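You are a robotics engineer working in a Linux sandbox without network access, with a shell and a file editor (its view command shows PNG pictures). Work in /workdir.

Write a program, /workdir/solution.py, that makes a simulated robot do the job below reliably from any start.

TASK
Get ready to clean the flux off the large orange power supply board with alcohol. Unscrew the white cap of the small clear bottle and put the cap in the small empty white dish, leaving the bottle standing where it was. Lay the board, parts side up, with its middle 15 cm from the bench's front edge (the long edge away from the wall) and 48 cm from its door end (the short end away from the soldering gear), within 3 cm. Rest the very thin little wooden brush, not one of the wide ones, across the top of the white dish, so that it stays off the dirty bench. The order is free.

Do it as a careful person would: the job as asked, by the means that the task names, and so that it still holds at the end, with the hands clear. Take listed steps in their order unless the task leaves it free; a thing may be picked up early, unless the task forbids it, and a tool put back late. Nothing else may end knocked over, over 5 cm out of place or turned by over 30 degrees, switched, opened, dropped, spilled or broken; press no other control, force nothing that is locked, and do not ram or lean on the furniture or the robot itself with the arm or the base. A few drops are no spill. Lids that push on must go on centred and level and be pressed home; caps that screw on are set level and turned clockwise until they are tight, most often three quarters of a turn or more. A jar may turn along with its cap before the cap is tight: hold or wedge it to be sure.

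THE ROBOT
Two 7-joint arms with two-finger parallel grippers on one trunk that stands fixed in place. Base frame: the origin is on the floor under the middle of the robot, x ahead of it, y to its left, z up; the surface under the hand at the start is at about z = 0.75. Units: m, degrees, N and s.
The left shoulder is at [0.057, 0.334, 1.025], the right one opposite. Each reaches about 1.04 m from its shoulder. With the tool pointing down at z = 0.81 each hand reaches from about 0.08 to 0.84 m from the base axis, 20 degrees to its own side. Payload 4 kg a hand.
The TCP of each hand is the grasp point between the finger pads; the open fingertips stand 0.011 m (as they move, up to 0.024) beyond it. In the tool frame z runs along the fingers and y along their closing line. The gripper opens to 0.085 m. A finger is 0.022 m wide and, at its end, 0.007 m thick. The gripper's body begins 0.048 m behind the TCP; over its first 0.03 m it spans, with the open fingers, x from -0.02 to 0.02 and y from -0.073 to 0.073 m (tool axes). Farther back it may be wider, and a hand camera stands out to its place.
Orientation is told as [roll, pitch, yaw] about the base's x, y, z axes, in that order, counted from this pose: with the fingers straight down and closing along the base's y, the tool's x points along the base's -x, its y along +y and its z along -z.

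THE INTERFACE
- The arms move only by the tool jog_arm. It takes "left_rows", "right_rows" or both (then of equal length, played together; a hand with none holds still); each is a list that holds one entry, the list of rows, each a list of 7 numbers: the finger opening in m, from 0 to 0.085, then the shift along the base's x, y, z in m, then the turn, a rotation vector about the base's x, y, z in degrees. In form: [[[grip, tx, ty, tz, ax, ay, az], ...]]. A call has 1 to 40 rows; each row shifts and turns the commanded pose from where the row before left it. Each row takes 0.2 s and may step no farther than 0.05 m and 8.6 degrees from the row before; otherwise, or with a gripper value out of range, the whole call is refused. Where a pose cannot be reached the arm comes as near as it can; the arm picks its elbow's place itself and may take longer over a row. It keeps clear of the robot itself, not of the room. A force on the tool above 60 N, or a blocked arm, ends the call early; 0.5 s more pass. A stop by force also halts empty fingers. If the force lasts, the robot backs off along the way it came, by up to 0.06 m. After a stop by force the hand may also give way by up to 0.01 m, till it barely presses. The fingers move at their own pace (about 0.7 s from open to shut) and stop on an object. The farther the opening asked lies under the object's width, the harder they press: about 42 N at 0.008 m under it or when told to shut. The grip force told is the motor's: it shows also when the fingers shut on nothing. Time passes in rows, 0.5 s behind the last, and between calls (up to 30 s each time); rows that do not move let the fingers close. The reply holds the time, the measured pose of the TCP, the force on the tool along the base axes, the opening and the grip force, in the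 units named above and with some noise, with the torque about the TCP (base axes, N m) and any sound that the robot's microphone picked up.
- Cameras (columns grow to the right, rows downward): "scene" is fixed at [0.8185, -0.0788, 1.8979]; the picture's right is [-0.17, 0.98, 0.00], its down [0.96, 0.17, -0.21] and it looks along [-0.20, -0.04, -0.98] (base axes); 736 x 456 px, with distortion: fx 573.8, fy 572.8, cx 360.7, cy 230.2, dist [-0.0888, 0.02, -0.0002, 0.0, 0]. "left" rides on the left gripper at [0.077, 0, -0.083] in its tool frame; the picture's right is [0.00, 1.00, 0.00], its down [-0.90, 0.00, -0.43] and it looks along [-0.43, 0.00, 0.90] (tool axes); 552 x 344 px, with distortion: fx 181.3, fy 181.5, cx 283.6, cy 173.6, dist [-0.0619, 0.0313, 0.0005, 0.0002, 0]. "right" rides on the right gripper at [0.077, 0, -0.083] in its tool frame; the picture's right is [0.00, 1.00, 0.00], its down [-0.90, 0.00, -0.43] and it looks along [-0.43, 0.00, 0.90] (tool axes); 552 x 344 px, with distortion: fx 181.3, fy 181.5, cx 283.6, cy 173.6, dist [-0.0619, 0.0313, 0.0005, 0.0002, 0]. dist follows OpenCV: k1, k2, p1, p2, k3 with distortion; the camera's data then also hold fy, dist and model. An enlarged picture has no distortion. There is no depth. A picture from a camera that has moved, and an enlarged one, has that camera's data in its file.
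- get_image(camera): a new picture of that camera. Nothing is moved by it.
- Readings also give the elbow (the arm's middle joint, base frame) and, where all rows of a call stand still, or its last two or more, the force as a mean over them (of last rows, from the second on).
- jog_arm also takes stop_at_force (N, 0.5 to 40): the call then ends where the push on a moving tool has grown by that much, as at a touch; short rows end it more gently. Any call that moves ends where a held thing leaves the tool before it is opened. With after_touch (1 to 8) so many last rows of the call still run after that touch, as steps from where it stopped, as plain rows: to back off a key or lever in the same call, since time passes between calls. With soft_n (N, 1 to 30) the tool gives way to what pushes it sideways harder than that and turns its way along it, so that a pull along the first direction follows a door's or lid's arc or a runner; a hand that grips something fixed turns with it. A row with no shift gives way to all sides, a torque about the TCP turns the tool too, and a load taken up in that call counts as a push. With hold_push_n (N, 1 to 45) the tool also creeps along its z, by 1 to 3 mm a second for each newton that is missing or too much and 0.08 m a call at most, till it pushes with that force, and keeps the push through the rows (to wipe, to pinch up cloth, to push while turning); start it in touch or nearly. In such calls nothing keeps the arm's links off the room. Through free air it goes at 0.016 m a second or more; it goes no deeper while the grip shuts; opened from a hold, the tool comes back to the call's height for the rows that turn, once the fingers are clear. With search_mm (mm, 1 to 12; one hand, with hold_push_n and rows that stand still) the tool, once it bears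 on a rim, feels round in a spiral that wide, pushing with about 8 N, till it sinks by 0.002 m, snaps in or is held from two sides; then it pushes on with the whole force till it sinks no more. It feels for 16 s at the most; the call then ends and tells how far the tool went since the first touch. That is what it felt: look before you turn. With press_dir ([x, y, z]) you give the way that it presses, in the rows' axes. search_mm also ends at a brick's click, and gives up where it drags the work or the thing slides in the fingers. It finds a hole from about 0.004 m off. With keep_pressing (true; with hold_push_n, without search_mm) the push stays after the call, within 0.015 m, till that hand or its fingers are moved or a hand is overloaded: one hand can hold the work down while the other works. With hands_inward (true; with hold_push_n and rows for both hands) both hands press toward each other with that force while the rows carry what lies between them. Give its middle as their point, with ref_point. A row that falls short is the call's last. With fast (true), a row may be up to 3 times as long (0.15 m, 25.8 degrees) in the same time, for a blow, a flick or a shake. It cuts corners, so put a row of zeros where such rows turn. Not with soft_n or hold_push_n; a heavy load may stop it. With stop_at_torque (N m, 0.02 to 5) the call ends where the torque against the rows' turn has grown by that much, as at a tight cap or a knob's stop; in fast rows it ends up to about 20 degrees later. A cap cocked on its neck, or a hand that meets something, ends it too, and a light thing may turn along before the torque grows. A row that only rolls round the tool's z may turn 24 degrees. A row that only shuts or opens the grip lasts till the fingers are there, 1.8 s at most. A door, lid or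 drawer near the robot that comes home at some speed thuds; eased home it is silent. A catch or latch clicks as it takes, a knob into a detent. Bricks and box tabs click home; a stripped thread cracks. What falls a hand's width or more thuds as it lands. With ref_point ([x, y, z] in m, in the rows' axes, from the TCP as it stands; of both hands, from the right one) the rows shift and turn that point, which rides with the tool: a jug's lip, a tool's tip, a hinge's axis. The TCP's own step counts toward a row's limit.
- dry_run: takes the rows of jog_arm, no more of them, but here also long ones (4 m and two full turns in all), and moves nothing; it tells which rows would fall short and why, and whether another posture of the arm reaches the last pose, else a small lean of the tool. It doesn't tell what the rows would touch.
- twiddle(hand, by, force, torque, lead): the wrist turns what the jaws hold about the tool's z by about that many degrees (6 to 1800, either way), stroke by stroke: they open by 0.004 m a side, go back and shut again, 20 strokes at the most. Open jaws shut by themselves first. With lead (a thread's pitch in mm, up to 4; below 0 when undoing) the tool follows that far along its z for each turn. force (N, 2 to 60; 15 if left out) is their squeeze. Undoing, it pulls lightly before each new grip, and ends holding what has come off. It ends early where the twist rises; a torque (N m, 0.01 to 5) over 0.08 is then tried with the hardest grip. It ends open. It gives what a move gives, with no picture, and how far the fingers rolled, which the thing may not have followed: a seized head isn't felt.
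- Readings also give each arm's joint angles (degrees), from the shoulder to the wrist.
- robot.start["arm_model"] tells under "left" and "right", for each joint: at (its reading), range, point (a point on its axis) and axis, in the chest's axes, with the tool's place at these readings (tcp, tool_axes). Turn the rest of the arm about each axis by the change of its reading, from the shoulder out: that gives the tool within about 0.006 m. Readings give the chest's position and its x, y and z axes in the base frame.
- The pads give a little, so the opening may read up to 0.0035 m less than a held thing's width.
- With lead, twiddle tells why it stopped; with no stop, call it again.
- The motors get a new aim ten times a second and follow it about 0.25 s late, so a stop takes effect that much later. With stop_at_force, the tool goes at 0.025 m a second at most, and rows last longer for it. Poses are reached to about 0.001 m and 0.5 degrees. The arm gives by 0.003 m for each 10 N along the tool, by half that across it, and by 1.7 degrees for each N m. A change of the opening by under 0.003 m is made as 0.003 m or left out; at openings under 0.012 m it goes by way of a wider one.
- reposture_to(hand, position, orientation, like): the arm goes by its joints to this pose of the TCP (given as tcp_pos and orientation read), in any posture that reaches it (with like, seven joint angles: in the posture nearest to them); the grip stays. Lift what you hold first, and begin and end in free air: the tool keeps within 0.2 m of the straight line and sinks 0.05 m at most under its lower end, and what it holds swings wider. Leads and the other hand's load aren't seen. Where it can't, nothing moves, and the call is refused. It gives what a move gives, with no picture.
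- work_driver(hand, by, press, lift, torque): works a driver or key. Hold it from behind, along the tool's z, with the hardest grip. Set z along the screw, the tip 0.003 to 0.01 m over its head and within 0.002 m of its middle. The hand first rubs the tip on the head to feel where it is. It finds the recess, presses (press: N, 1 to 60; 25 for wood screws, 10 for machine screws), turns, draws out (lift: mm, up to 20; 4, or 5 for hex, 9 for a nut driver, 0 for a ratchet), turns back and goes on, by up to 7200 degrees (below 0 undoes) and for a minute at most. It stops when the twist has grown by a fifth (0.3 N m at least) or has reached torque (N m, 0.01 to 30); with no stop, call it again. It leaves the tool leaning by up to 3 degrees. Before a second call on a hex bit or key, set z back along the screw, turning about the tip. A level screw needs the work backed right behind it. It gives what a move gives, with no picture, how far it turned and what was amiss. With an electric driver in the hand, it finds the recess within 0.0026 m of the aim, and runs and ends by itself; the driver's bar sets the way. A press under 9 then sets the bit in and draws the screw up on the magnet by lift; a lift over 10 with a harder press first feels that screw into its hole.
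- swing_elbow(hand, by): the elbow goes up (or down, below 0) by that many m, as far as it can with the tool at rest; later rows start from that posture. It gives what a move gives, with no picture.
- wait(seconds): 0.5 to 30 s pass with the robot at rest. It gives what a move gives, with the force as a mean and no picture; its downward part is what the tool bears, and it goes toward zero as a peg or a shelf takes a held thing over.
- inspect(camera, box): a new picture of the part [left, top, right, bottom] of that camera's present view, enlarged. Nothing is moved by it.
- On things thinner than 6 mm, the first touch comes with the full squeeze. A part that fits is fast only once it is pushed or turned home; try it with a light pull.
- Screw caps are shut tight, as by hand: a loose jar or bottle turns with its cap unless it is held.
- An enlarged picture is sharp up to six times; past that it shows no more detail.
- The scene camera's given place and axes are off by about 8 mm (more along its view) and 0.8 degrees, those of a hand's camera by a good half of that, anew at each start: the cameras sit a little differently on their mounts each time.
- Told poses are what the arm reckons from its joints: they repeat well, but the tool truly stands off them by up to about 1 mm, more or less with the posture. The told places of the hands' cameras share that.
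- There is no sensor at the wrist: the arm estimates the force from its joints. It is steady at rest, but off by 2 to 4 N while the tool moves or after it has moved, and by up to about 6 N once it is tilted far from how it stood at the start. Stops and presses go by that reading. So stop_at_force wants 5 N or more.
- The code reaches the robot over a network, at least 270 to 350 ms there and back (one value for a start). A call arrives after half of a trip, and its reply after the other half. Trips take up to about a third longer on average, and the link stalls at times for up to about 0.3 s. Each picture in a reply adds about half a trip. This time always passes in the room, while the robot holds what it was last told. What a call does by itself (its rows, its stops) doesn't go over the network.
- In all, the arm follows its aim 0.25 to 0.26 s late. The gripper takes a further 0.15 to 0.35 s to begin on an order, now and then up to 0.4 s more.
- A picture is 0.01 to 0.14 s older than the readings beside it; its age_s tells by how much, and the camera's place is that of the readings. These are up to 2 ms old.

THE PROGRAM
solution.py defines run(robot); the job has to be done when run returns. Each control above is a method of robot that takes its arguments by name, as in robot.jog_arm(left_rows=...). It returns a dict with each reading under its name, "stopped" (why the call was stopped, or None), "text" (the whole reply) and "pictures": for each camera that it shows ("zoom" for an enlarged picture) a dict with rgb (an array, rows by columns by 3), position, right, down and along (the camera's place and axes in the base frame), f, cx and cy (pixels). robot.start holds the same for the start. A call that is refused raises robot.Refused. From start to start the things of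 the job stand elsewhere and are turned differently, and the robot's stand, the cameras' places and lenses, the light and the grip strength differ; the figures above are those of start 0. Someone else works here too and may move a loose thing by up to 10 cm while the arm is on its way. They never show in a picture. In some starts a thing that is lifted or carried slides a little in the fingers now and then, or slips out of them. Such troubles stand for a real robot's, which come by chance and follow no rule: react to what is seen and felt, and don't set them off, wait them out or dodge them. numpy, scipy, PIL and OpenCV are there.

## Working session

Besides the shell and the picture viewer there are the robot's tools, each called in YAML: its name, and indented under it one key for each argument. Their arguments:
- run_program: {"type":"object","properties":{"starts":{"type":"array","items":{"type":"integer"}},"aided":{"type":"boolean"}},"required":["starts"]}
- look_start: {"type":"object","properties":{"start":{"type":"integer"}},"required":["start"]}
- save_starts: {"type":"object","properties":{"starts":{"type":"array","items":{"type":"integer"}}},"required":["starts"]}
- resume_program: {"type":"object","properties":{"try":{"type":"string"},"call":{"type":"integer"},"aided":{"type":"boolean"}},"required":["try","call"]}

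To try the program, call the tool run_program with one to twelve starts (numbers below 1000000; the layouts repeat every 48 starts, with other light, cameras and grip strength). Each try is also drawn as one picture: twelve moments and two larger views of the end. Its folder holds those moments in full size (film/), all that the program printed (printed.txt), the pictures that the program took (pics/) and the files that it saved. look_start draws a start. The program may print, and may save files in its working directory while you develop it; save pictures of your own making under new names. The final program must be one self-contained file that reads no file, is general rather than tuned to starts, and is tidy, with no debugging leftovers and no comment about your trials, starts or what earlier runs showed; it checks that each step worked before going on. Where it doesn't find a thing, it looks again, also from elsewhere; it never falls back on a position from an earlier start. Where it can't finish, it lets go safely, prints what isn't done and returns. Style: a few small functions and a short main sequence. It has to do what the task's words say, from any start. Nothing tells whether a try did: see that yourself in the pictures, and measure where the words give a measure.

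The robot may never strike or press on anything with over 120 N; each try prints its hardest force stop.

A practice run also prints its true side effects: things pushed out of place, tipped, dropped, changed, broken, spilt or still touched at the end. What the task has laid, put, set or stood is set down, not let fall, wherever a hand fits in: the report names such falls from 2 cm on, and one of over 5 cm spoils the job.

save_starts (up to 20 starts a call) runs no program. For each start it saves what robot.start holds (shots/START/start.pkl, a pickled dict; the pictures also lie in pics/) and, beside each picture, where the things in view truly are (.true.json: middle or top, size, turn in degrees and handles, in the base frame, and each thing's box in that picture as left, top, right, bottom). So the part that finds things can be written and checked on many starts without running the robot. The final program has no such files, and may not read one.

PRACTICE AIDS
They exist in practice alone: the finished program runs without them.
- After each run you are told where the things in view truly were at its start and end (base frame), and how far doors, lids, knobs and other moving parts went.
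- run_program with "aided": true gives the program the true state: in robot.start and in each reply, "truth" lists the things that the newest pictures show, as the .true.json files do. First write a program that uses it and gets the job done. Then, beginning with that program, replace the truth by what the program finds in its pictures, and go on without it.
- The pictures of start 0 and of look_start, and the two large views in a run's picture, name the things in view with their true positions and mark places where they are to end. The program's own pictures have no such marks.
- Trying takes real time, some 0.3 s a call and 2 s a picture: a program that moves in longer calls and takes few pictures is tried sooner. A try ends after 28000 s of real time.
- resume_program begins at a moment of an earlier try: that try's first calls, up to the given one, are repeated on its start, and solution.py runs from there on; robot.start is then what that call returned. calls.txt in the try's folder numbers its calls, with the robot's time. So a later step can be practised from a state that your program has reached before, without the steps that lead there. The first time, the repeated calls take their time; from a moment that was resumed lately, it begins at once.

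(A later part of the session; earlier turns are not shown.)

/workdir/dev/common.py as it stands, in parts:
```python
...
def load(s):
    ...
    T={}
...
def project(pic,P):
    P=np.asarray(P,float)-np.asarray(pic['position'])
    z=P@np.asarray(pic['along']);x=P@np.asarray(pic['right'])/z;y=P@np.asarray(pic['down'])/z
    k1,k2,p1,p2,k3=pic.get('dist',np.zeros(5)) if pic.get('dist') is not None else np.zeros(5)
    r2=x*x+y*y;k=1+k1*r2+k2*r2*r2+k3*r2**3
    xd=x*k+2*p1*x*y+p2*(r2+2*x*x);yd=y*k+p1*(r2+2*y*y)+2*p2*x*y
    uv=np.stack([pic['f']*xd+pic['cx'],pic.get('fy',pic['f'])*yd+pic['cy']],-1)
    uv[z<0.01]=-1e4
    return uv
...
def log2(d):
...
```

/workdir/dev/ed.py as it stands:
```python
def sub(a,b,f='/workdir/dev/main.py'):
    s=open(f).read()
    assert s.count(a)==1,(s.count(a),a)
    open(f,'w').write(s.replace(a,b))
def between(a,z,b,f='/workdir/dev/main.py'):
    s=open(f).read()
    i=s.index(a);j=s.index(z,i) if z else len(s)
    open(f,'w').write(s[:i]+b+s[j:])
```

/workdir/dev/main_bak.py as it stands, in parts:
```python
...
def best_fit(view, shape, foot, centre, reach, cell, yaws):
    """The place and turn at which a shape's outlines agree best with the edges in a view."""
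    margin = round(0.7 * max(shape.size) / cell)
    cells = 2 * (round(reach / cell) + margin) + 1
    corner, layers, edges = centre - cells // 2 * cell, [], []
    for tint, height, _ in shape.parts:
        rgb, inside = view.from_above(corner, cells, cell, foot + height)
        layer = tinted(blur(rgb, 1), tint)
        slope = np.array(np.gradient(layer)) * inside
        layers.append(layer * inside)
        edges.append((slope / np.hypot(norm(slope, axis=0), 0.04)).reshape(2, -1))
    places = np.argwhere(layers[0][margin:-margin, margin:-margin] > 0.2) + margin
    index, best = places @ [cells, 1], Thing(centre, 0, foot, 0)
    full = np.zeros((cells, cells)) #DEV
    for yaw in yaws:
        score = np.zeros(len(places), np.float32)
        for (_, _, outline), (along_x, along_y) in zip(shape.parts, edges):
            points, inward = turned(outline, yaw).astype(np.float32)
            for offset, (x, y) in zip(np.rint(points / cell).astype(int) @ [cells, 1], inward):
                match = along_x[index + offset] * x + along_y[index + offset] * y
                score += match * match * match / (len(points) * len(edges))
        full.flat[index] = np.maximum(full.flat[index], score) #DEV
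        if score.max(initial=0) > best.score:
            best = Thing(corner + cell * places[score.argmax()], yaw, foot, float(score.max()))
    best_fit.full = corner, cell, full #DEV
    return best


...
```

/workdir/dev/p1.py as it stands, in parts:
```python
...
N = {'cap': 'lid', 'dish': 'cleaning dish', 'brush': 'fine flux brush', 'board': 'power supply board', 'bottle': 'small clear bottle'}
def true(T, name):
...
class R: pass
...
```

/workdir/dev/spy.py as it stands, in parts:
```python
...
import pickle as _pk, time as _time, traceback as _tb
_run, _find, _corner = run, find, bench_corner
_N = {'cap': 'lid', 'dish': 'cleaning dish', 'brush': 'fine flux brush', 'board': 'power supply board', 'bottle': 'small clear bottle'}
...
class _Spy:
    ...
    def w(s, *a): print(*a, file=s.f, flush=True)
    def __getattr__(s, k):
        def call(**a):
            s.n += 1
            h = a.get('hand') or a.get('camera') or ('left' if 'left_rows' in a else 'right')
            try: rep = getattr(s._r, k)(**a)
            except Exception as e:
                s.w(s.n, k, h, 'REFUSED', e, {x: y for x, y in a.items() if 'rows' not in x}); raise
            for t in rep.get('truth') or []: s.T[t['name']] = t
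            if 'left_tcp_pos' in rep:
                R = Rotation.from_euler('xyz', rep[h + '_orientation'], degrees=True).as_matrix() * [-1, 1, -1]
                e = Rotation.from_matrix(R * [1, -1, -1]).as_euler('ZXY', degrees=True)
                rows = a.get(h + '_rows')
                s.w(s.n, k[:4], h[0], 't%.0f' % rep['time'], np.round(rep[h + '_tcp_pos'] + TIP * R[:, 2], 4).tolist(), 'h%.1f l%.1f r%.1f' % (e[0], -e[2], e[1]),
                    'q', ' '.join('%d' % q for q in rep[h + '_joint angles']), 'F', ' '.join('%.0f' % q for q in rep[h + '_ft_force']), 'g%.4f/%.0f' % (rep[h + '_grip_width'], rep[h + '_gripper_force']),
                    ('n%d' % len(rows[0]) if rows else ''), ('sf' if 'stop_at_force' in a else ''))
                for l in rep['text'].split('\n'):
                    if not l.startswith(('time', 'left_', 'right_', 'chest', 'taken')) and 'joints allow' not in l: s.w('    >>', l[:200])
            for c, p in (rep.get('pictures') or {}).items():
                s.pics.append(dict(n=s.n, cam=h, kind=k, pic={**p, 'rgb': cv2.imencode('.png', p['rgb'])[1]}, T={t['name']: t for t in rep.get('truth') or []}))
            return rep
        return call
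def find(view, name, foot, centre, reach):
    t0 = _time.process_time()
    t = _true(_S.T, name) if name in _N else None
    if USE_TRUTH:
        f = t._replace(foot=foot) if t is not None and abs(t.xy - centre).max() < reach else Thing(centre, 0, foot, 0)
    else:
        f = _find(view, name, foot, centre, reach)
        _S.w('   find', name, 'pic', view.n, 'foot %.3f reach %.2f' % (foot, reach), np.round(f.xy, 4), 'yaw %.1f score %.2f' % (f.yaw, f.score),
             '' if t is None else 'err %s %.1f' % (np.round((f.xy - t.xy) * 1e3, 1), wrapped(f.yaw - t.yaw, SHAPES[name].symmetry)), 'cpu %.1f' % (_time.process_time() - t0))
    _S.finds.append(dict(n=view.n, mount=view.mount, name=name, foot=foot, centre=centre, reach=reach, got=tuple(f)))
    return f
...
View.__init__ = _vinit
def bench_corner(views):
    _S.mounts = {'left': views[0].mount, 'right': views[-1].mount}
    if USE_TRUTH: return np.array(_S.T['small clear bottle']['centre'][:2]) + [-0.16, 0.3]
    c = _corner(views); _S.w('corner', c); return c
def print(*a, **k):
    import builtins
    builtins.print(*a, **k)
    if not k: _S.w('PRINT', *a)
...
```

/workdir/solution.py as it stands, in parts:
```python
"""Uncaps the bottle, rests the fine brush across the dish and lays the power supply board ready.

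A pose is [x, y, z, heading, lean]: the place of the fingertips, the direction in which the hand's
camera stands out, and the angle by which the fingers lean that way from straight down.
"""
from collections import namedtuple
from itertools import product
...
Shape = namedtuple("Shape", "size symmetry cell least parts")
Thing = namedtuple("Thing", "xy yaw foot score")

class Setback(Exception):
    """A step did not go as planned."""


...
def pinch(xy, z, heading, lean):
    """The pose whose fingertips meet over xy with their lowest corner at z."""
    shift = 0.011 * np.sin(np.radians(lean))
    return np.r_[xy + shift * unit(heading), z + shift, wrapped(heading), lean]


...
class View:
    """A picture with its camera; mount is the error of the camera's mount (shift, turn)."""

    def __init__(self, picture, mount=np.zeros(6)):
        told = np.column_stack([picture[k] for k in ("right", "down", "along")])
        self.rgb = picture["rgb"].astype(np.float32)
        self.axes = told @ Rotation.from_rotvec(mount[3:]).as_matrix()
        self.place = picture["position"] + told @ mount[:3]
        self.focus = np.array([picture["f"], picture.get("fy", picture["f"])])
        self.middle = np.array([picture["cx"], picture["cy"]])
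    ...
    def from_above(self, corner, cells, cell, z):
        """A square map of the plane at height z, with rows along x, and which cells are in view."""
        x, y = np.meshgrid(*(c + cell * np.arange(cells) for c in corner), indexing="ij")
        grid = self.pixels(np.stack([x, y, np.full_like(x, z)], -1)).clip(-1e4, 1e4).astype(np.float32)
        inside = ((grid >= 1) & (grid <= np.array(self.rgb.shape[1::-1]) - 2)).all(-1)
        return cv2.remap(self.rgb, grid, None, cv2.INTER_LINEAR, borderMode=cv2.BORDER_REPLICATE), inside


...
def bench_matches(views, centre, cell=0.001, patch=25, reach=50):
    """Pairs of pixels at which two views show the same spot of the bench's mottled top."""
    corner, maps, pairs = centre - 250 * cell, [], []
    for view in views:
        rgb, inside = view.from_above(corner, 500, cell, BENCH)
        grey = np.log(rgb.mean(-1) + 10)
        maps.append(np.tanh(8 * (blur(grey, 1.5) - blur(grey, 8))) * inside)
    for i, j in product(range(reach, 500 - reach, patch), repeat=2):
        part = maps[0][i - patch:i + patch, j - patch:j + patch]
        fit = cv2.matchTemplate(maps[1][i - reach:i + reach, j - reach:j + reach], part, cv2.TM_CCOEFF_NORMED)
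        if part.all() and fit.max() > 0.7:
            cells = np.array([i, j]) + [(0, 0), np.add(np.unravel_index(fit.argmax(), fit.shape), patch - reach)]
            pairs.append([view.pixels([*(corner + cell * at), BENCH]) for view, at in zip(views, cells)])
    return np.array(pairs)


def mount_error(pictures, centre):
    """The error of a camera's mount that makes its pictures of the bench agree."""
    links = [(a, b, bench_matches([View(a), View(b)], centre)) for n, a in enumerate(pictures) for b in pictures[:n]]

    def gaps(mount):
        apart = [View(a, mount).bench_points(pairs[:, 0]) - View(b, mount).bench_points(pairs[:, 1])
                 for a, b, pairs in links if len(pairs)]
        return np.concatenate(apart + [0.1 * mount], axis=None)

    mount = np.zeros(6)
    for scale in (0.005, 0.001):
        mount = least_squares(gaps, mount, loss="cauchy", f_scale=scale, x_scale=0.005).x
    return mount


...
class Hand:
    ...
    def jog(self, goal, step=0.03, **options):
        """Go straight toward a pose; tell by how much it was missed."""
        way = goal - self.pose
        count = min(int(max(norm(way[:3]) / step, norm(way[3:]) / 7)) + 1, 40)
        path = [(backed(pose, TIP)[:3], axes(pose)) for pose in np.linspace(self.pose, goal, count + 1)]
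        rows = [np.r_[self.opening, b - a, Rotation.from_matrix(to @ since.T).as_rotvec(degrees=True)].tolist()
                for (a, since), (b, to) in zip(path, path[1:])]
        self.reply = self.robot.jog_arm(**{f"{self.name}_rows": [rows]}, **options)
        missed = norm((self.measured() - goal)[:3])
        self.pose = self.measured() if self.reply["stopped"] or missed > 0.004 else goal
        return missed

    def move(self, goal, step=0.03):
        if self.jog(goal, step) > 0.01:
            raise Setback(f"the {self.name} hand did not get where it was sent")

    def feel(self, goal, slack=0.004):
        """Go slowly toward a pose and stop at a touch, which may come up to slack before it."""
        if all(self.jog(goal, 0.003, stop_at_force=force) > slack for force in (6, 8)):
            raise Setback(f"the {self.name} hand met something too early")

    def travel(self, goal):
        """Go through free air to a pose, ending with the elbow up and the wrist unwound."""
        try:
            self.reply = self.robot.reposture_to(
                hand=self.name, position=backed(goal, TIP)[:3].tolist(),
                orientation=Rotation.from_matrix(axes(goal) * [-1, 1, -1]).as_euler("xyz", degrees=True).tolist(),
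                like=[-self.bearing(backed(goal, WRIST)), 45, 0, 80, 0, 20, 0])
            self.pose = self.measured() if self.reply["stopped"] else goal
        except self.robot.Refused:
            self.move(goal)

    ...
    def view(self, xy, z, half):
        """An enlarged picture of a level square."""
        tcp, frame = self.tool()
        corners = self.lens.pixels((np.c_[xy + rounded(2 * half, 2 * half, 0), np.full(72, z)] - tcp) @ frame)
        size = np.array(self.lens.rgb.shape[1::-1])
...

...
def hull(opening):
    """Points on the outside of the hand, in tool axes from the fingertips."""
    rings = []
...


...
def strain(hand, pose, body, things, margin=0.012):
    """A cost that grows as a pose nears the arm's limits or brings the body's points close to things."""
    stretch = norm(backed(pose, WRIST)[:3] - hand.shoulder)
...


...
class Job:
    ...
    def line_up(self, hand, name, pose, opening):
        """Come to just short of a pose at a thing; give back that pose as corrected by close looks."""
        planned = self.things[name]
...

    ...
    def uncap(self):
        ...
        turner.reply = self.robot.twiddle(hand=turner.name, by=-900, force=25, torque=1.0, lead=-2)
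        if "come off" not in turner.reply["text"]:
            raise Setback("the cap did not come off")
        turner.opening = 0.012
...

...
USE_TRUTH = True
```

View /workdir/dev/m0.png

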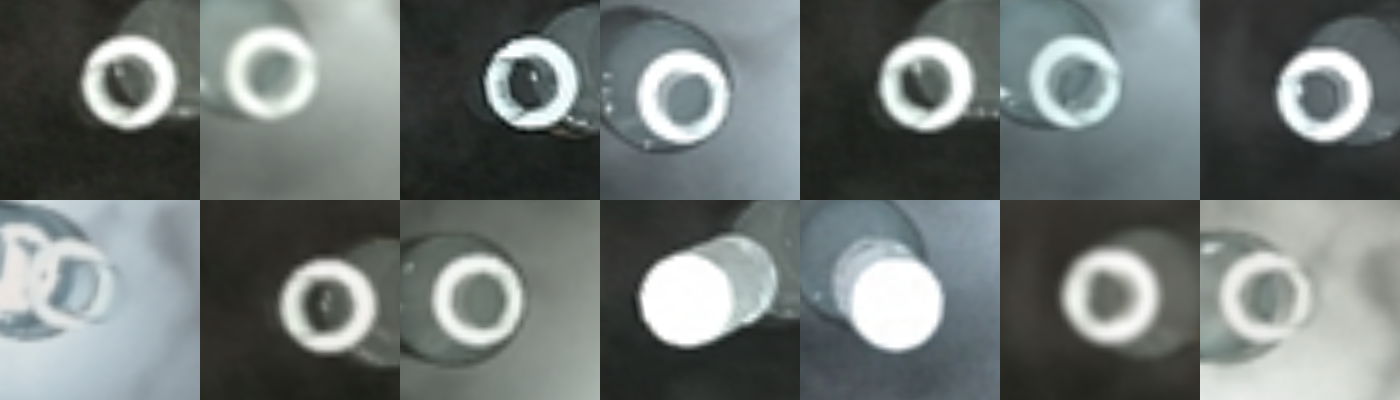

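```bash
cd /workdir/dev && cat > main.py <<'EOF'
"""Uncaps the bottle, rests the fine brush across the dish and lays the power supply board ready.

The hands' cameras survey the bench before and after every step, and a step is repeated until a
survey shows it done. A pose is [x, y, z, heading, lean]: the place of the fingertips, the direction
in which the hand's camera stands out, and the angle by which the fingers lean that way.
"""
from collections import namedtuple
from itertools import product

import cv2
import numpy as np
from numpy.linalg import norm
from scipy.optimize import least_squares
from scipy.spatial.transform import Rotation

BENCH = 0.75
DISH_FLOOR = BENCH + 0.004
RIM = BENCH + 0.02                  # top of the dish
NECK = BENCH + 0.053                # lower edge of the cap on its bottle
LOW = BENCH + 0.037                 # things are carried at this height
FREE_AIR = BENCH + 0.14
BOARD_MIDDLE = (-0.0113, -0.0036)   # from the transformer, by which the board is found and held
BOARD_PLACE = (0.15, -0.48)         # from the corner of the front edge and the door end
TIP = 0.024                         # from the TCP to the fingertips
WRIST = 0.334                       # from the wrist's centre to the fingertips
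ARM = 0.725                         # the farthest that the wrist is sent from the shoulder
WIDE = 0.085
TRIES = 5

Shape = namedtuple("Shape", "size yaws cell least parts")
Part = namedtuple("Part", "weight tint height outline")
Thing = namedtuple("Thing", "xy yaw foot score")


class Setback(Exception):
    """A step did not go as planned."""


# ---------------------------------------------------------------- geometry

def unit(degrees):
    return np.stack([np.cos(np.radians(degrees)), np.sin(np.radians(degrees))], -1)


def wrapped(degrees, period=360):
    return (degrees + period / 2) % period - period / 2


def turned(points, degrees):
    return np.asarray(points) @ [unit(degrees), unit(degrees + 90)]


def axes(pose):
    return Rotation.from_euler("ZY", [pose[3], -pose[4]], degrees=True).as_matrix() * [1, -1, -1]


def backed(pose, distance):
    return pose - distance * np.r_[axes(pose)[:, 2], 0, 0]


def raised(pose, z):
    return np.r_[pose[:2], max(pose[2], z), pose[3:]]


def pinch(xy, z, heading, lean):
    """The pose whose fingertips meet over xy with their lowest corner at z."""
    shift = 0.011 * np.sin(np.radians(lean))
    return np.r_[xy + shift * unit(heading), z + shift, wrapped(heading), lean]


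def outline(corners, count=40):
    """Evenly spaced points along a polygon, and the direction to the left of its way at each."""
    loop = np.vstack([corners, corners[:1]])
    lengths = np.r_[0, np.cumsum(norm(np.diff(loop, axis=0), axis=1))]
    marks = (np.arange(count) + 0.5) * lengths[-1] / count
    before, after = (np.transpose([np.interp(marks + step, lengths, c) for c in loop.T]) for step in (-1e-4, 1e-4))
    return np.array([(before + after) / 2, turned(after - before, 90) / 2e-4])


def rounded(length, width, radius, centre=(0, 0)):
    around = unit(np.arange(2.5, 360, 5))
    return outline(radius * around + np.sign(around) * (np.array([length, width]) / 2 - radius) + centre)


def rod(*sections):
    """The outline of a rod along x, from its (x, radius) sections."""
    return outline(np.vstack([np.multiply(sections, [1, -1]), sections[::-1]]))


DISC = outline(0.009 * unit(np.arange(0, 360, 5)))
HOLE = outline(0.0052 * unit(np.arange(360, 0, -5)))
SHAPES = {
    "corner": Shape((0.3, 0.3, 0), range(-12, 13, 4), 0.003, 0.6, [
        Part(1, "grey", 0, outline([(0.2, 0), (0, 0), (0, -0.2), (0.2, -0.2)], 80)[:, :40])]),
    "board": Shape((0.156, 0.081, 0.024), range(0, 360, 4), 0.0015, 0.47, [
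        Part(0.5, "green", 0.021, rounded(0.02, 0.013, 0.002)),
        Part(0.5, "tan", 0.003, rounded(0.133, 0.074, 0.001, BOARD_MIDDLE))]),
    "dish": Shape((0.06, 0.06, 0.02), range(0, 90, 4), 0.0015, 0.66, [
        Part(1, "white", 0.02, rounded(0.06, 0.06, 0.013))]),
    "brush": Shape((0.11, 0.005, 0.005), range(0, 360, 4), 0.001, 0.56, [
        Part(0.6, "tan", 0.003, rod((-0.0465, 0.0013), (-0.025, 0.0022), (-0.003, 0.0027), (0.015, 0.0025))),
        Part(0.4, "white", 0.003, rod((0.015, 0.0021), (0.043, 0.0016)))]),
    "bottle": Shape((0.029, 0.029, 0.063), [0], 0.001, 0.68, [
        Part(0.5, "white", 0.051, DISC), Part(0.5, "white", 0.051, HOLE)]),
    "cap": Shape((0.018, 0.018, 0.01), [0], 0.001, 0.66, [
        Part(1, "white", 0.01, DISC), Part(-0.7, "white", 0.01, HOLE)]),
}


# ---------------------------------------------------------------- seeing

class View:
    """A picture with its camera; mount is the error of the camera's mount (shift, turn)."""

    def __init__(self, picture, mount=(0,) * 6):
        told = np.column_stack([picture[k] for k in ("right", "down", "along")])
        self.rgb = picture["rgb"].astype(np.float32)
        self.size = np.array(self.rgb.shape[1::-1])
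        self.axes = told @ Rotation.from_rotvec(mount[3:]).as_matrix()
        self.place = picture["position"] + told @ mount[:3]
        self.focus = np.array([picture["f"], picture.get("fy", picture["f"])])
        self.middle = np.array([picture["cx"], picture["cy"]])
        self.dist = np.array(picture.get("dist", np.zeros(5)), float)

    def pixels(self, points):
        seen = (np.asarray(points) - self.place) @ self.axes
        x, y = np.moveaxis(seen[..., :2] / np.maximum(seen[..., 2:], 1e-3), -1, 0)
        k1, k2, p1, p2, k3 = self.dist
        r = x * x + y * y
        bend = 1 + r * (k1 + r * (k2 + r * k3)) + 2 * p1 * y + 2 * p2 * x
        return np.stack([x * bend + p2 * r, y * bend + p1 * r], -1) * self.focus + self.middle

    def bench_points(self, pixels):
        flat = ((pixels - self.middle) / self.focus).reshape(-1, 1, 2)
        flat = cv2.undistortPoints(flat, np.eye(3), self.dist)[:, 0]
        rays = np.c_[flat, np.ones(len(flat))] @ self.axes.T
        return self.place[:2] + rays[:, :2] * (BENCH - self.place[2]) / rays[:, 2:]

    def from_above(self, corner, cells, cell, z):
        """A square map of the plane at height z, with rows along x, and which cells are in view."""
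        x, y = np.meshgrid(*(c + cell * np.arange(cells) for c in corner), indexing="ij")
        grid = self.pixels(np.stack([x, y, np.full_like(x, z)], -1)).clip(-1e4, 1e4).astype(np.float32)
        inside = ((grid >= 1) & (grid <= self.size - 2)).all(-1)
        return cv2.remap(self.rgb, grid, None, cv2.INTER_LINEAR, borderMode=cv2.BORDER_REPLICATE), inside


def blur(image, sigma):
    return cv2.GaussianBlur(image, (0, 0), sigma)


def bench_matches(views, centre, cell=0.001, patch=25, reach=50):
    """Pairs of pixels at which two views show the same spot of the bench's mottled top."""
    corner, maps, pairs = centre - 250 * cell, [], []
    for view in views:
        rgb, inside = view.from_above(corner, 500, cell, BENCH)
        grey = np.log(rgb.mean(-1) + 10)
        maps.append(np.tanh(8 * (blur(grey, 1.5) - blur(grey, 8))) * inside)
    for i, j in product(range(reach, 500 - reach, patch), repeat=2):
        part = maps[0][i - patch:i + patch, j - patch:j + patch]
        fit = cv2.matchTemplate(maps[1][i - reach:i + reach, j - reach:j + reach], part, cv2.TM_CCOEFF_NORMED)
        if part.all() and fit.max() > 0.7:
            cells = np.array([i, j]) + [(0, 0), np.add(np.unravel_index(fit.argmax(), fit.shape), patch - reach)]
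            pairs.append([view.pixels([*(corner + cell * at), BENCH]) for view, at in zip(views, cells)])
    return np.array(pairs)


def mount_error(pictures, centre):
    """The error of a camera's mount that makes its pictures of the bench agree."""
    links = [(a, b, bench_matches([View(a), View(b)], centre)) for n, a in enumerate(pictures) for b in pictures[:n]]

    def gaps(mount):
        apart = [View(a, mount).bench_points(pairs[:, 0]) - View(b, mount).bench_points(pairs[:, 1])
                 for a, b, pairs in links if len(pairs)]
        return np.concatenate(apart + [0.1 * mount], axis=None)

    mount = np.zeros(6)
    for scale in (0.005, 0.001):
        mount = least_squares(gaps, mount, loss="cauchy", f_scale=scale, x_scale=0.005).x
    return mount


def tinted(rgb, tint):
    """How bright each cell is, how free of the floor's olive, or how strongly it shows a colour."""
    r, g, b = np.moveaxis(rgb, -1, 0)
    total = r + g + b + 40
    if tint == "white":
        return total / 400
    if tint == "grey":
        return 4 + 20 * (b - g) / total
    colour = (np.minimum(g, 3 * r - 2 * g) - b if tint == "tan" else g - np.maximum(r, b)) / total
    return (10 * (colour - np.median(colour).clip(-0.03, 0.03)) - 0.2).clip(0, 1.5)


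def best_fit(view, shape, foot, centre, reach, cell, yaws, avoid):
    """The place and turn at which a shape's outlines agree best with the edges in a view."""
    margin = round(0.7 * max(shape.size) / cell)
    cells = 2 * (round(reach / cell) + margin) + 1
    corner, layers, edges = centre - cells // 2 * cell, [], []
    for part in shape.parts:
        rgb, inside = view.from_above(corner, cells, cell, foot + part.height)
        layer = tinted(blur(rgb, 1), part.tint)
        slope = np.array(np.gradient(layer)) * inside
        layers.append(layer * inside)
        edges.append((slope / np.hypot(norm(slope, axis=0), 0.025)).reshape(2, -1))
    places = np.argwhere(layers[0][margin:-margin, margin:-margin] > 0.2) + margin
    places = places[clearance(np.insert(corner + cell * places, 2, BENCH, axis=1), avoid) > 0.004]
    index, best = places @ [cells, 1], Thing(centre, 0, foot, 0)
    full = np.zeros((cells, cells)) #DEV
    for yaw in yaws:
        score = np.zeros(len(places), np.float32)
        for part, (along_x, along_y) in zip(shape.parts, edges):
            points, inward = turned(part.outline, yaw).astype(np.float32)
            for offset, (x, y) in zip(np.rint(points / cell).astype(int) @ [cells, 1], inward):
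                match = along_x[index + offset] * x + along_y[index + offset] * y
                # Glare and shade can reverse an edge, so a reversed one still counts for something.
                score += np.square(match * match * match) * (0.7 + 0.3 * match) * (part.weight / len(points))
        full.flat[index] = np.maximum(full.flat[index], score) #DEV
        if score.max(initial=0) > best.score:
            best = Thing(corner + cell * places[score.argmax()], yaw, foot, float(score.max()))
    best_fit.full = corner, cell, full #DEV
    return best


def find(view, name, foot, centre, reach, avoid=()):
    """The best match for a thing whose foot is at that height, within reach of a point."""
    shape = SHAPES[name]
    rough = best_fit(view, shape, foot, centre, reach, shape.cell, shape.yaws, avoid)
    find.full = best_fit.full #DEV
    fine = best_fit(view, shape, foot, rough.xy, 0.004, shape.cell / 3,
                    rough.yaw + np.arange(-3, 4) if len(shape.yaws) > 1 else [0], ())
    return fine._replace(score=rough.score)


def search(views, name, foot, avoid=()):
    """The best match in any of the views, or None if it is not convincing."""
    best = max((find(view, name, foot, view.bench_points(view.size / 2)[0], 0.27, avoid) for view in views),
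               key=lambda thing: thing.score)
    return best if best.score > SHAPES[name].least else None


def confirm(views, name, foot, xy, reach):
    """Like search, but near a point where the thing is expected, so a part of it may be hidden."""
    best = max((find(view, name, foot, xy, reach) for view in views), key=lambda thing: thing.score)
    return best if best.score > 0.48 else None


# ---------------------------------------------------------------- the hands

class Hand:
    def __init__(self, robot, name):
        self.robot, self.name = robot, name
        self.side = 1 if name == "left" else -1
        self.shoulder = np.array([0.06, 0.33 * self.side, 1.025])
        self.reply = robot.start
        self.pose = self.measured()
        self.opening = WIDE
        self.load = np.empty((0, 3))    # points on what is carried, in tool axes from the fingertips
        self.tried = []
        self.mount = None
        camera, (tcp, frame) = robot.start["pictures"][name], self.tool()
        self.lens = View({**camera, "position": (camera["position"] - tcp) @ frame,
                          **{k: camera[k] @ frame for k in ("right", "down", "along")}})

    def width(self):
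        return self.reply[f"{self.name}_grip_width"]

    def holds(self):
        return self.opening == 0 and self.width() > 0.0015

    def tool(self):
        turn = Rotation.from_euler("xyz", self.reply[f"{self.name}_orientation"], degrees=True)
        return np.array(self.reply[f"{self.name}_tcp_pos"]), turn.as_matrix() * [-1, 1, -1]

    def measured(self):
        tcp, frame = self.tool()
        heading, _, lean = Rotation.from_matrix(frame * [1, -1, -1]).as_euler("ZXY", degrees=True)
        return np.r_[tcp + TIP * frame[:, 2], heading, -lean]

    def bearing(self, point):
        return float(np.degrees(np.arctan2(*(point[:2] - self.shoulder[:2])[::-1])))

    def within_reach(self, pose):
        """The pose, drawn level toward the shoulder as far as the arm's length requires."""
        wrist = backed(pose, WRIST)[:3] - self.shoulder
        excess = max(1 - np.sqrt(ARM ** 2 - wrist[2] ** 2) / norm(wrist[:2]), 0)
        return pose - np.r_[excess * wrist[:2], 0, 0, 0]

    def jog(self, goal, step=0.03, **options):
        """Go straight toward a pose; tell by how much it was missed, a degree counting as a millimetre."""
        way = goal - self.pose
        count = min(int(max(norm(way[:3]) / step, norm(way[3:]) / 7)) + 1, 40)
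        path = [(backed(pose, TIP)[:3], axes(pose)) for pose in np.linspace(self.pose, goal, count + 1)]
        rows = [np.r_[self.opening, b - a, Rotation.from_matrix(to @ since.T).as_rotvec(degrees=True)].tolist()
                for (a, since), (b, to) in zip(path, path[1:])]
        self.reply = self.robot.jog_arm(**{f"{self.name}_rows": [rows]}, **options)
        missed = norm(wrapped(self.measured() - goal) * [1, 1, 1, 0.001, 0.001])
        self.pose = self.measured() if self.reply["stopped"] or missed > 0.004 else goal
        return missed

    def move(self, goal, step=0.03):
        if self.jog(goal, step) > 0.01 or self.reply["stopped"]:
            raise Setback(self.reply["stopped"] or f"the {self.name} hand did not get where it was sent")

    def feel(self, goal, slack=0.005):
        """Go slowly toward a pose and stop at a touch, which may come up to slack before it."""
        missed = self.jog(goal, 0.003, stop_at_force=6)
        if missed > 0.003:
            missed = self.jog(goal, 0.003, stop_at_force=8)
        if missed > slack:
            raise Setback(f"the {self.name} hand met something too early")

    def travel(self, goal):
        """Go through free air to a pose, ending with the elbow up and the wrist unwound."""
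        try:
            self.reply = self.robot.reposture_to(
                hand=self.name, position=backed(goal, TIP)[:3].tolist(),
                orientation=Rotation.from_matrix(axes(goal) * [-1, 1, -1]).as_euler("xyz", degrees=True).tolist(),
                like=[-self.bearing(backed(goal, WRIST)), 45, 0, 80, 0, 20, 0])
            self.pose = self.measured() if self.reply["stopped"] else goal
        except self.robot.Refused:
            self.jog(goal)

    def park(self):
        aside = np.array([0.65, 0.62 * self.side, BENCH + 0.3, 25 * self.side, 50])
        if not np.allclose(self.pose, aside):
            self.travel(aside)

    def jaws(self, opening):
        self.opening = min(opening, WIDE)
        self.reply = self.robot.jog_arm(**{f"{self.name}_rows": [[[self.opening, 0, 0, 0, 0, 0, 0]] * 2]})

    def grasp(self, pose, widths, slack=0.005):
        self.feel(pose, slack)
        self.jaws(0)
        if not widths[0] < self.width() < widths[1]:
            raise Setback(f"the {self.name} hand did not get a proper hold")

    def let_go(self, gap=0.008):
        """Open just enough, draw back along the fingers, and leave the work area."""
        if self.opening == 0:
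            self.jaws(self.width() + gap)
        self.load = np.empty((0, 3))
        if self.pose[2] < FREE_AIR:
            self.jog(self.within_reach(backed(self.pose, 0.045)), 0.01)
            self.jog(self.within_reach(raised(self.pose, FREE_AIR)))
        if self.opening < WIDE:
            self.jaws(WIDE)
        self.park()

    def view(self, xy, z, half):
        """An enlarged picture of a level square."""
        tcp, frame = self.tool()
        corners = self.lens.pixels((np.r_[xy, z] + list(product((-half, half), (-half, half), [0])) - tcp) @ frame)
        box = np.r_[corners.min(0).clip(0, self.lens.size - 40), corners.max(0).clip(40, self.lens.size)]
        return View(self.robot.inspect(camera=self.name, box=box.astype(int).tolist())["pictures"]["zoom"], self.mount)

    def calibrate(self):
        """Look at the bench from several sides to learn how the camera sits on its mount."""
        y, pictures = 0.19 * self.side - 0.03, []
        for x, up, heading, lean in ((0.63, 0, 90, 0), (0.63, 0, 0, 0), (0.63, 0, -90, 0),
                                     (0.7, 0, -20, 30), (0.54, 0.15, 0, 12)):
            self.travel(np.array([x, y, FREE_AIR + up, heading * self.side, lean]))
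            pictures.append(self.robot.get_image(camera=self.name)["pictures"][self.name])
        self.mount = mount_error(pictures, np.array([0.68, y]))

    def overview(self, shift):
        """Views of the near and the far part of this hand's side of the work area."""
        if self.mount is None:
            self.calibrate()
        views = []
        for x, lean in ((0.6, 12), (0.86, 30)):
            centre = np.array([x, 0.07 + 0.17 * self.side]) + shift
            self.travel(self.within_reach(backed(pinch(centre, BENCH, 0, lean), 0.3)))
            views.append(self.view(centre, BENCH, 0.2))
        self.park()
        return views


# ---------------------------------------------------------------- planning

def hull(opening):
    """Points on the outside of the hand, in tool axes from the fingertips."""
    points = []
    for back in np.arange(0, 0.2, 0.01):
        thick = np.interp(back, [0.03, 0.045], [0.011, 0.02])
        broad = min(opening / 2 + np.interp(back, [0, 0.025, 0.051, 0.088], [0.007, 0.014, 0.032, 0.06]), 0.072)
        fingers = [(x * thick, y * broad) for x, y in product((-1, 0, 1), np.linspace(-1, 1, 7)) if back < 0.105]
        body = [0.048 * unit(angle) for angle in range(0, 360, 30) if back > 0.095]
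        points += [(*point, -back) for point in fingers + body]
    return np.array(points)


def clearance(points, obstacles):
    """Each point's distance from the nearest of the boxes around the (name, thing) pairs."""
    least = np.ones(len(points))
    for name, thing in obstacles:
        length, width, height = SHAPES[name].size
        outside = np.c_[abs(turned(points[:, :2] - thing.xy, -thing.yaw)) - [length / 2, width / 2],
                        points[:, 2] - thing.foot - height]
        least = np.minimum(least, norm(outside.clip(0), axis=1) + outside.max(1).clip(None, 0))
    return least


def strain(hand, pose, body, obstacles, margin):
    """A cost that grows as a pose nears the arm's limits or brings the body's points close to things."""
    stretch = norm(backed(pose, WRIST)[:3] - hand.shoulder)
    room = clearance(pose[:3] + body @ axes(pose).T, obstacles).min()
    return (max(stretch - 0.71, 0.34 - stretch, 0) / 0.003) ** 2 + 60 * max(1 - room / margin, 0) ** 2


def fan(yaw, period, play):
    """Headings along a thing's axes and up to play degrees off them, each with its cost."""
    return {yaw + turn + off: (off / 8) ** 2 for turn in range(0, 360, period) for off in range(-play, play + 1, 6)}


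def easiest(hand, xy, z, headings, leans, opening, obstacles):
    """The cost and pose of the best way to pinch at a place; a way that was tried before costs more."""
    body, options = np.vstack([hull(opening), hand.load]), []
    for (heading, cost), lean in product(headings.items(), leans):
        pose = pinch(xy, z, heading, lean)
        cost += lean / 10 + (wrapped(heading - hand.bearing(xy)) / 70) ** 4
        cost += 15 * sum(np.allclose(pose, old, rtol=0, atol=[0.01, 0.01, 0.01, 9, 9]) for old in hand.tried)
        options.append((cost + max(strain(hand, backed(pose, d), body, obstacles, 0.012) for d in (0, 0.04)), pose))
    return min(options, key=lambda option: option[0])


def carry(hand, goal, obstacles):
    """Take the load to a pose, low over the bench and around or else over what stands in the way."""
    body, routes = np.vstack([hull(hand.width()), hand.load]), []
    for up, share, aside in product((0, 0.045), np.linspace(0, 1, 5), np.linspace(-0.12, 0.12, 9)):
        start, end = raised(hand.pose, goal[2] + up), raised(goal, goal[2] + up)
        via, way = start + share * (end - start), (end - start)[:2]
        via[:3] = *(via[:2] + aside * turned(way, 90) / (norm(way) + 1e-6)), end[2]
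        stops, cost = [hand.pose, start, via, end, goal], 1000 * up
        for a, b in zip(stops[1:], stops[2:]):
            path = np.linspace(b, a, int(norm((b - a) * [100, 100, 100, 0.1, 0.1])), endpoint=False)
            cost += sum(1 + 0.3 * strain(hand, pose, body, obstacles, 0.018) for pose in path)
        routes.append((cost, stops))
    for pose in min(routes, key=lambda route: route[0])[1]:
        if not np.allclose(pose, hand.pose):
            hand.move(pose, 0.02)
        if not hand.holds():
            raise Setback(f"the {hand.name} hand lost its load")


# ---------------------------------------------------------------- the job

class Job:
    def __init__(self, robot):
        self.robot = robot
        self.hands = Hand(robot, "left"), Hand(robot, "right")
        self.things = dict.fromkeys(SHAPES)

    def where(self, name):
        if not self.things[name]:
            raise Setback(f"the {name} was not found")
        return self.things[name]

    def obstacles(self, *but):
        return [(name, thing) for name, thing in self.things.items() if thing and name not in ("corner", *but)]

    def survey(self):
        """Find everything afresh, looking from further places as long as something is missing."""
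        views = []
        for shift in ((0, 0), (0.04, 0.09), (-0.04, -0.1)):
            views += [view for hand in self.hands for view in hand.overview(shift)]
            self.take_stock(views)
            if all(self.things.values()):
                return

    def take_stock(self, views):
        things = self.things
        things["corner"] = things["corner"] or search(views, "corner", BENCH)
        things["board"], things["dish"] = board, dish = search(views, "board", BENCH), search(views, "dish", BENCH)
        avoid = [("board", board)] if board else []
        things["brush"] = brush = search(views, "brush", BENCH, avoid)
        if dish and (not brush or (abs(turned(dish.xy - brush.xy, -brush.yaw)) < [0.065, 0.027]).all()):
            things["brush"] = confirm(views, "brush", RIM, dish.xy, 0.07)
        bottle = search(views, "bottle", BENCH, avoid) if things["bottle"] else None
        if not self.cap_in_dish():
            things["cap"] = capped = None if bottle else search(views, "cap", NECK, avoid)
            if capped:
                bottle = capped._replace(foot=BENCH)
            elif bottle:
                in_dish = dish and confirm(views, "cap", DISH_FLOOR, dish.xy, 0.018)
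                things["cap"] = in_dish or search(views, "cap", BENCH, avoid)
        things["bottle"] = bottle or things["bottle"]

    def cap_in_dish(self):
        cap, dish = self.things["cap"], self.things["dish"]
        return cap and dish and norm(cap.xy - dish.xy) < 0.028

    def brush_on_dish(self):
        brush, dish = self.things["brush"], self.things["dish"]
        return brush and dish and norm(brush.xy - dish.xy) < 0.013

    def board_offset(self):
        board, corner = self.where("board"), self.where("corner")
        return corner.xy + turned(BOARD_PLACE, corner.yaw) - board.xy - turned(BOARD_MIDDLE, board.yaw)

    def board_in_place(self):
        return self.things["board"] and self.things["corner"] and norm(self.board_offset()) < 0.012

    def look(self, hand, name, reach):
        """Find a thing again from close by; None if it is not within reach of where it was."""
        known = self.things[name]
        view = hand.view(known.xy, known.foot, reach + SHAPES[name].size[0] / 2)
        seen = confirm([view], name, known.foot, known.xy, reach)
        self.things[name] = seen or known
        return seen

    def line_up(self, hand, name, pose, opening):
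        """Come to just short of a pose at a thing; give back that pose as corrected by close looks."""
        planned = self.things[name]

        def corrected():
            seen = self.look(hand, name, 0.02)
            if not seen or norm(seen.xy - planned.xy) > 0.015 or abs(wrapped(seen.yaw - planned.yaw)) > 10:
                raise Setback(f"the {name} is not where the survey showed it")
            return pose + [*(seen.xy - planned.xy), 0, wrapped(seen.yaw - planned.yaw), 0]

        hand.tried.append(pose)
        hand.travel(hand.within_reach(raised(backed(pose, 0.1), FREE_AIR)))
        hand.opening = opening
        hand.move(hand.within_reach(backed(corrected(), 0.04)))
        return corrected()

    def take(self, hand, name):
        """Note that a thing now rides in the hand."""
        thing, self.things[name] = self.things[name], None
        foot = turned(np.multiply(list(product(np.linspace(-0.5, 0.5, 7), repeat=2)), SHAPES[name].size[:2]), thing.yaw)
        hand.load = (np.insert(thing.xy + foot, 2, thing.foot, axis=1) - hand.pose[:3]) @ axes(hand.pose)

    def pick_up(self, name, pick, place, opening, widths, slack=0.005):
        """Grasp a thing with the hand and lean that suit both places, each given as (xy, z, headings)."""
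        options = []
        for hand, lean in product(self.hands, range(0, 70, 5)):
            here, pose = easiest(hand, *pick, [lean], opening, self.obstacles(name))
            there, _ = easiest(hand, *place, [lean], opening, self.obstacles(name, "dish", "cap"))
            options.append((here + there, hand, pose))
        _, hand, pose = min(options, key=lambda option: option[0])
        hand.grasp(self.line_up(hand, name, pose, opening), widths, slack)
        self.take(hand, name)
        return hand

    def lower_to_dish(self, hand, z, leans, play):
        """Bring the load over the dish, following the dish if it has moved, and lower it to height z."""
        for short in (0.04, 0.12, -0.03, 0.04, 0.06):
            dish = self.where("dish")
            _, pose = easiest(hand, dish.xy, z, fan(dish.yaw, 90, play), leans, 0.02, self.obstacles("dish", "cap"))
            carry(hand, hand.within_reach(pinch(dish.xy - short * unit(pose[3]), LOW, *pose[3:])), self.obstacles())
            seen = self.look(hand, "dish", 0.12)
            if seen and norm(seen.xy - dish.xy) < 0.015:
                hand.move(pinch(seen.xy, LOW, *pose[3:]), 0.02)
                hand.feel(pinch(seen.xy, z, *pose[3:]), 0.016)
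                if not hand.holds():
                    raise Setback(f"the {hand.name} hand lost its load")
                return
        raise Setback("the dish was not found again")

    def unscrew(self):
        """The right hand holds the bottle while the left one turns the cap off."""
        turner, holder = self.hands
        headings = {heading: ((heading - 60) / 20) ** 2 for heading in range(0, 95, 5)}
        _, hold = easiest(holder, self.where("cap").xy, BENCH + 0.012, headings, [71], 0.05,
                          self.obstacles("cap", "bottle"))
        holder.grasp(self.line_up(holder, "cap", hold, 0.05), (0.025, 0.032))
        hold, cap = holder.pose, self.things["cap"]
        self.things["bottle"] = cap._replace(foot=BENCH)
        grip = turner.within_reach(pinch(cap.xy, NECK + 0.002, hold[3] - 55, 0))
        holder.move(hold + [*(grip[:2] - cap.xy), 0, 0, 0], 0.004)     # slides a far bottle into reach
        self.things["cap"] = cap._replace(xy=grip[:2])
        turner.feel(self.line_up(turner, "cap", grip, 0.03))
        turner.reply = self.robot.twiddle(hand=turner.name, by=-900, force=25, torque=1.0, lead=-2)
        turner.pose = turner.measured()
        if "come off" not in turner.reply["text"]:
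            raise Setback("the cap did not come off")
        turner.opening = 0
        self.things["cap"] = Thing(turner.pose[:2], 0, turner.pose[2] - 0.002, 1)
        self.take(turner, "cap")
        turner.move(raised(turner.pose, NECK + 0.02), 0.005)
        holder.move(hold, 0.004)
        holder.let_go(0.02)
        return turner

    def stow_cap(self):
        cap, dish = self.where("cap"), self.where("dish")
        hand = self.unscrew() if cap.foot == NECK else self.pick_up(
            "cap", (cap.xy, BENCH + 0.001, fan(0, 15, 0)), (dish.xy, DISH_FLOOR, fan(0, 15, 0)), 0.03, (0.008, 0.022))
        self.lower_to_dish(hand, DISH_FLOOR + 0.002, range(0, 70, 5), 42)
        self.things["cap"] = self.things["dish"]._replace(foot=DISH_FLOOR)
        hand.let_go(0.006)

    def rest_brush(self):
        brush, dish = self.where("brush"), self.where("dish")
        hand = self.pick_up("brush", (brush.xy, max(BENCH, brush.foot - 0.014), fan(brush.yaw, 180, 18)),
                            (dish.xy, RIM, fan(dish.yaw, 90, 24)), 0.018, (0.002, 0.008), 0.005 + brush.foot - BENCH)
        self.lower_to_dish(hand, RIM, [hand.pose[4]], 24)
        hand.let_go()

    def lay_board(self):
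        board = self.where("board")
        across, z = {wrapped(board.yaw + 90, 180): 0}, BENCH + 0.011
        hand = self.pick_up("board", (board.xy, z, across), (board.xy + self.board_offset(), z, across), 0.04, (0.027, 0.034))
        corner = self.where("corner")
        goal = corner.xy + turned(BOARD_PLACE, corner.yaw) - turned(BOARD_MIDDLE, board.yaw)
        carry(hand, pinch(goal, z + LOW - BENCH, *hand.pose[3:]), self.obstacles())
        hand.feel(pinch(goal, z - 0.001, *hand.pose[3:]), 0.018)
        hand.let_go(0.01)

    def clear_hands(self):
        """Take both hands out of the work area; a load is first set down on a free spot nearby."""
        for hand in sorted(self.hands, key=lambda hand: len(hand.load)):
            if len(hand.load) and hand.holds():
                body = np.vstack([hull(hand.width() + 0.01), hand.load])
                sink = (hand.pose[:3] + body @ axes(hand.pose).T)[:, 2].min() - BENCH
                spots = [hand.pose + [x, y, -sink, 0, 0] for x, y in product(np.linspace(-0.12, 0.12, 9), repeat=2)]
                spot = min(spots, key=lambda p: 100 * norm(p - hand.pose) + strain(hand, p, body, self.obstacles(), 0.02))
                hand.jog(raised(spot, hand.pose[2]), 0.02)
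                hand.jog(spot, 0.003, stop_at_force=8)
            hand.let_go()


def run(robot):
    job = Job(robot)
    steps = {"putting the bottle's cap in the dish": (job.stow_cap, job.cap_in_dish),
             "resting the brush across the dish": (job.rest_brush, job.brush_on_dish),
             "laying the board in its place": (job.lay_board, job.board_in_place)}
    tries = dict.fromkeys(steps, 0)
    while True:
        job.clear_hands()
        job.survey()
        undone = [name for name, (_, done) in steps.items() if not done()]
        name = next((name for name in undone if tries[name] < TRIES), None)
        if not name:
            break
        tries[name] += 1
        try:
            steps[name][0]()
        except (Setback, robot.Refused) as trouble:
            print(f"While {name}: {trouble}")
    print("Not done: " + "; ".join(undone) if undone else "All done.")
EOF
python - <<'EOF'
from ed import *
sub("_run, _find, _corner = run, find, bench_corner","_run, _find = run, find",'spy.py')
between("def bench_corner","def print","",'spy.py')
sub("def find(view, name, foot, centre, reach):","def find(view, name, foot, centre, reach, avoid=()):",'spy.py')
between("    if USE_TRUTH:","    _S.finds.append","""    f = _find(view, name, foot, centre, reach, avoid)
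    if f.score > .45 or reach < .2:
        _S.w('   find', name, 'pic', view.n, 'foot %.3f reach %.2f' % (foot, reach), np.round(f.xy, 4), 'yaw %.0f score %.2f' % (f.yaw, f.score),
             '' if t is None else 'err %s' % (np.round((f.xy - t.xy) * 1e3, 1)))
""",'spy.py')
sub("reach=reach, got=","reach=reach, avoid=[(n, tuple(t)) for n, t in avoid], got=",'spy.py')
EOF
cat > build.sh <<'EOF'
#!/bin/bash
# build.sh spy [extra] | final
cd /workdir/dev
if [ "$1" = final ]; then grep -v '#DEV' main.py > ../solution.py
else (grep -v '#DEV' main.py; cat spy.py $2) > ../solution.py; fi
cd .. && python -B -c "import solution"
EOF
./build.sh spy
cat > t4.py <<'EOF'
import glob,sys,time
from common import *
from main import *
import main
from p1 import true,N,R
cv2.setNumThreads(1)
def one(d):
    L=log2(d);out=[]
    F=[f for f in L['finds'] if f['name']=='dish' and f['reach']>.2]
    r=R();r.start=load(0)[0];j=Job(r)
    for k in range(0,len(F),4):
        V=[View(L['byn'][f['n']]['pic'],f['mount']) for f in F[k:k+4]]
        T={}
        for f in F[k:k+4]:T.update(L['byn'][f['n']]['T'])
        t0=time.process_time();j.take_stock(V);s=d+' '
        for n,t in j.things.items():
            tr=true(T,'bottle').xy+[-.16,.3] if n=='corner' else true(T,n).xy if N[n] in T else np.zeros(2)
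            s+=' %s %s'%(n,'NONE' if not t else '%.2f/%d/z%d'%(t.score,1e3*norm(t.xy-tr),1e3*t.foot-749.5))
        out.append(s+' yaw %d cpu %.0f'%(j.things['corner'].yaw,time.process_time()-t0))
        if k==8:break
    return '\n'.join(out)
from multiprocessing import Pool
print('\n'.join(Pool(2).map(one,[os.path.basename(p) for a in sys.argv[1:] for p in sorted(glob.glob('../runs/'+a))],1)))
EOF
python t4.py 007_start1 '008*'
```

```text
007_start1  corner 0.88/2/z0 board 0.63/0/z0 dish 0.95/0/z0 brush 0.82/2/z0 bottle 0.95/0/z0 cap 0.95/0/z53 yaw 0 cpu 10
007_start1  corner 0.88/3/z0 board 0.65/2/z0 dish 0.95/0/z0 brush 0.82/2/z0 bottle 0.95/0/z0 cap 0.88/0/z4 yaw 0 cpu 9
007_start1  corner 0.88/3/z0 board 0.63/0/z0 dish 0.90/1/z0 brush 0.67/11/z20 bottle 0.95/1/z0 cap 0.88/1/z4 yaw 0 cpu 10
008_start18  corner 0.93/2/z0 board 0.63/1/z0 dish 0.91/2/z0 brush 0.79/1/z0 bottle 0.94/2/z0 cap 0.94/2/z53 yaw 0 cpu 11
008_start18  corner 0.93/2/z0 board 0.66/1/z0 dish 0.90/3/z0 brush 0.78/1/z0 bottle 0.95/1/z0 cap 0.89/2/z4 yaw 0 cpu 10
008_start18  corner 0.93/2/z0 board 0.62/1/z0 dish 0.86/2/z0 brush 0.71/2/z20 bottle 0.94/1/z0 cap 0.89/2/z4 yaw 0 cpu 12
008_start20  corner 0.90/3/z0 board 0.63/1/z0 dish 0.94/0/z0 brush 0.81/1/z0 bottle 0.94/0/z0 cap 0.94/0/z53 yaw 0 cpu 9
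008_start20  corner 0.90/3/z0 board 0.62/1/z0 dish 0.95/0/z0 brush 0.81/1/z0 bottle 0.95/0/z0 cap 0.91/1/z4 yaw 0 cpu 10
008_start20  corner 0.90/3/z0 board 0.63/1/z0 dish 0.90/0/z0 brush 0.68/4/z20 bottle 0.95/0/z0 cap 0.91/1/z4 yaw 0 cpu 11
008_start25  corner 0.90/2/z0 board 0.65/0/z0 dish 0.89/0/z0 brush 0.81/1/z0 bottle 0.83/0/z0 cap 0.83/0/z53 yaw 1 cpu 8
008_start25  corner 0.90/2/z0 board 0.64/3/z0 dish 0.86/0/z0 brush 0.80/1/z0 bottle 0.94/1/z0 cap 0.55/1/z4 yaw 1 cpu 8
008_start25  corner 0.90/2/z0 board 0.65/3/z0 dish 0.82/0/z0 brush 0.68/0/z20 bottle 0.95/1/z0 cap 0.55/1/z4 yaw 1 cpu 10
008_start30  corner 0.70/1/z0 board 0.68/0/z0 dish 0.97/1/z0 brush 0.61/0/z0 bottle 0.93/1/z0 cap 0.93/1/z53 yaw 0 cpu 10
008_start30  corner 0.70/1/z0 board 0.64/0/z0 dish 0.97/0/z0 brush 0.64/1/z0 bottle 0.95/0/z0 cap 0.89/0/z4 yaw 0 cpu 11
008_start30  corner 0.70/1/z0 board 0.71/0/z0 dish 0.97/0/z0 brush 0.64/3/z0 bottle 0.96/0/z0 cap 0.89/0/z4 yaw 0 cpu 10
008_start4  corner 0.91/2/z0 board 0.62/1/z0 dish 0.87/2/z0 brush 0.68/17/z0 bottle 0.95/2/z0 cap 0.95/2/z53 yaw 0 cpu 10
008_start4  corner 0.91/3/z0 board 0.63/1/z0 dish 0.86/2/z0 brush 0.65/1/z0 bottle 0.94/1/z0 cap 0.94/1/z53 yaw 0 cpu 13
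008_start4  corner 0.91/4/z0 board 0.66/1/z0 dish 0.87/1/z0 brush 0.66/20/z0 bottle 0.95/2/z0 cap 0.95/2/z53 yaw 0 cpu 12
008_start6  corner 0.89/1/z0 board 0.68/0/z0 dish 0.90/4/z0 brush 0.67/4/z0 bottle 0.81/2/z0 cap 0.81/2/z53 yaw 0 cpu 10
008_start6  corner 0.89/0/z0 board 0.67/0/z0 dish 0.90/4/z0 brush 0.70/6/z0 bottle 0.91/2/z0 cap NONE yaw 0 cpu 10
008_start6  corner 0.89/0/z0 board 0.67/0/z0 dish 0.83/3/z0 brush 0.66/1/z20 bottle 0.92/2/z0 cap NONE yaw 0 cpu 10
```

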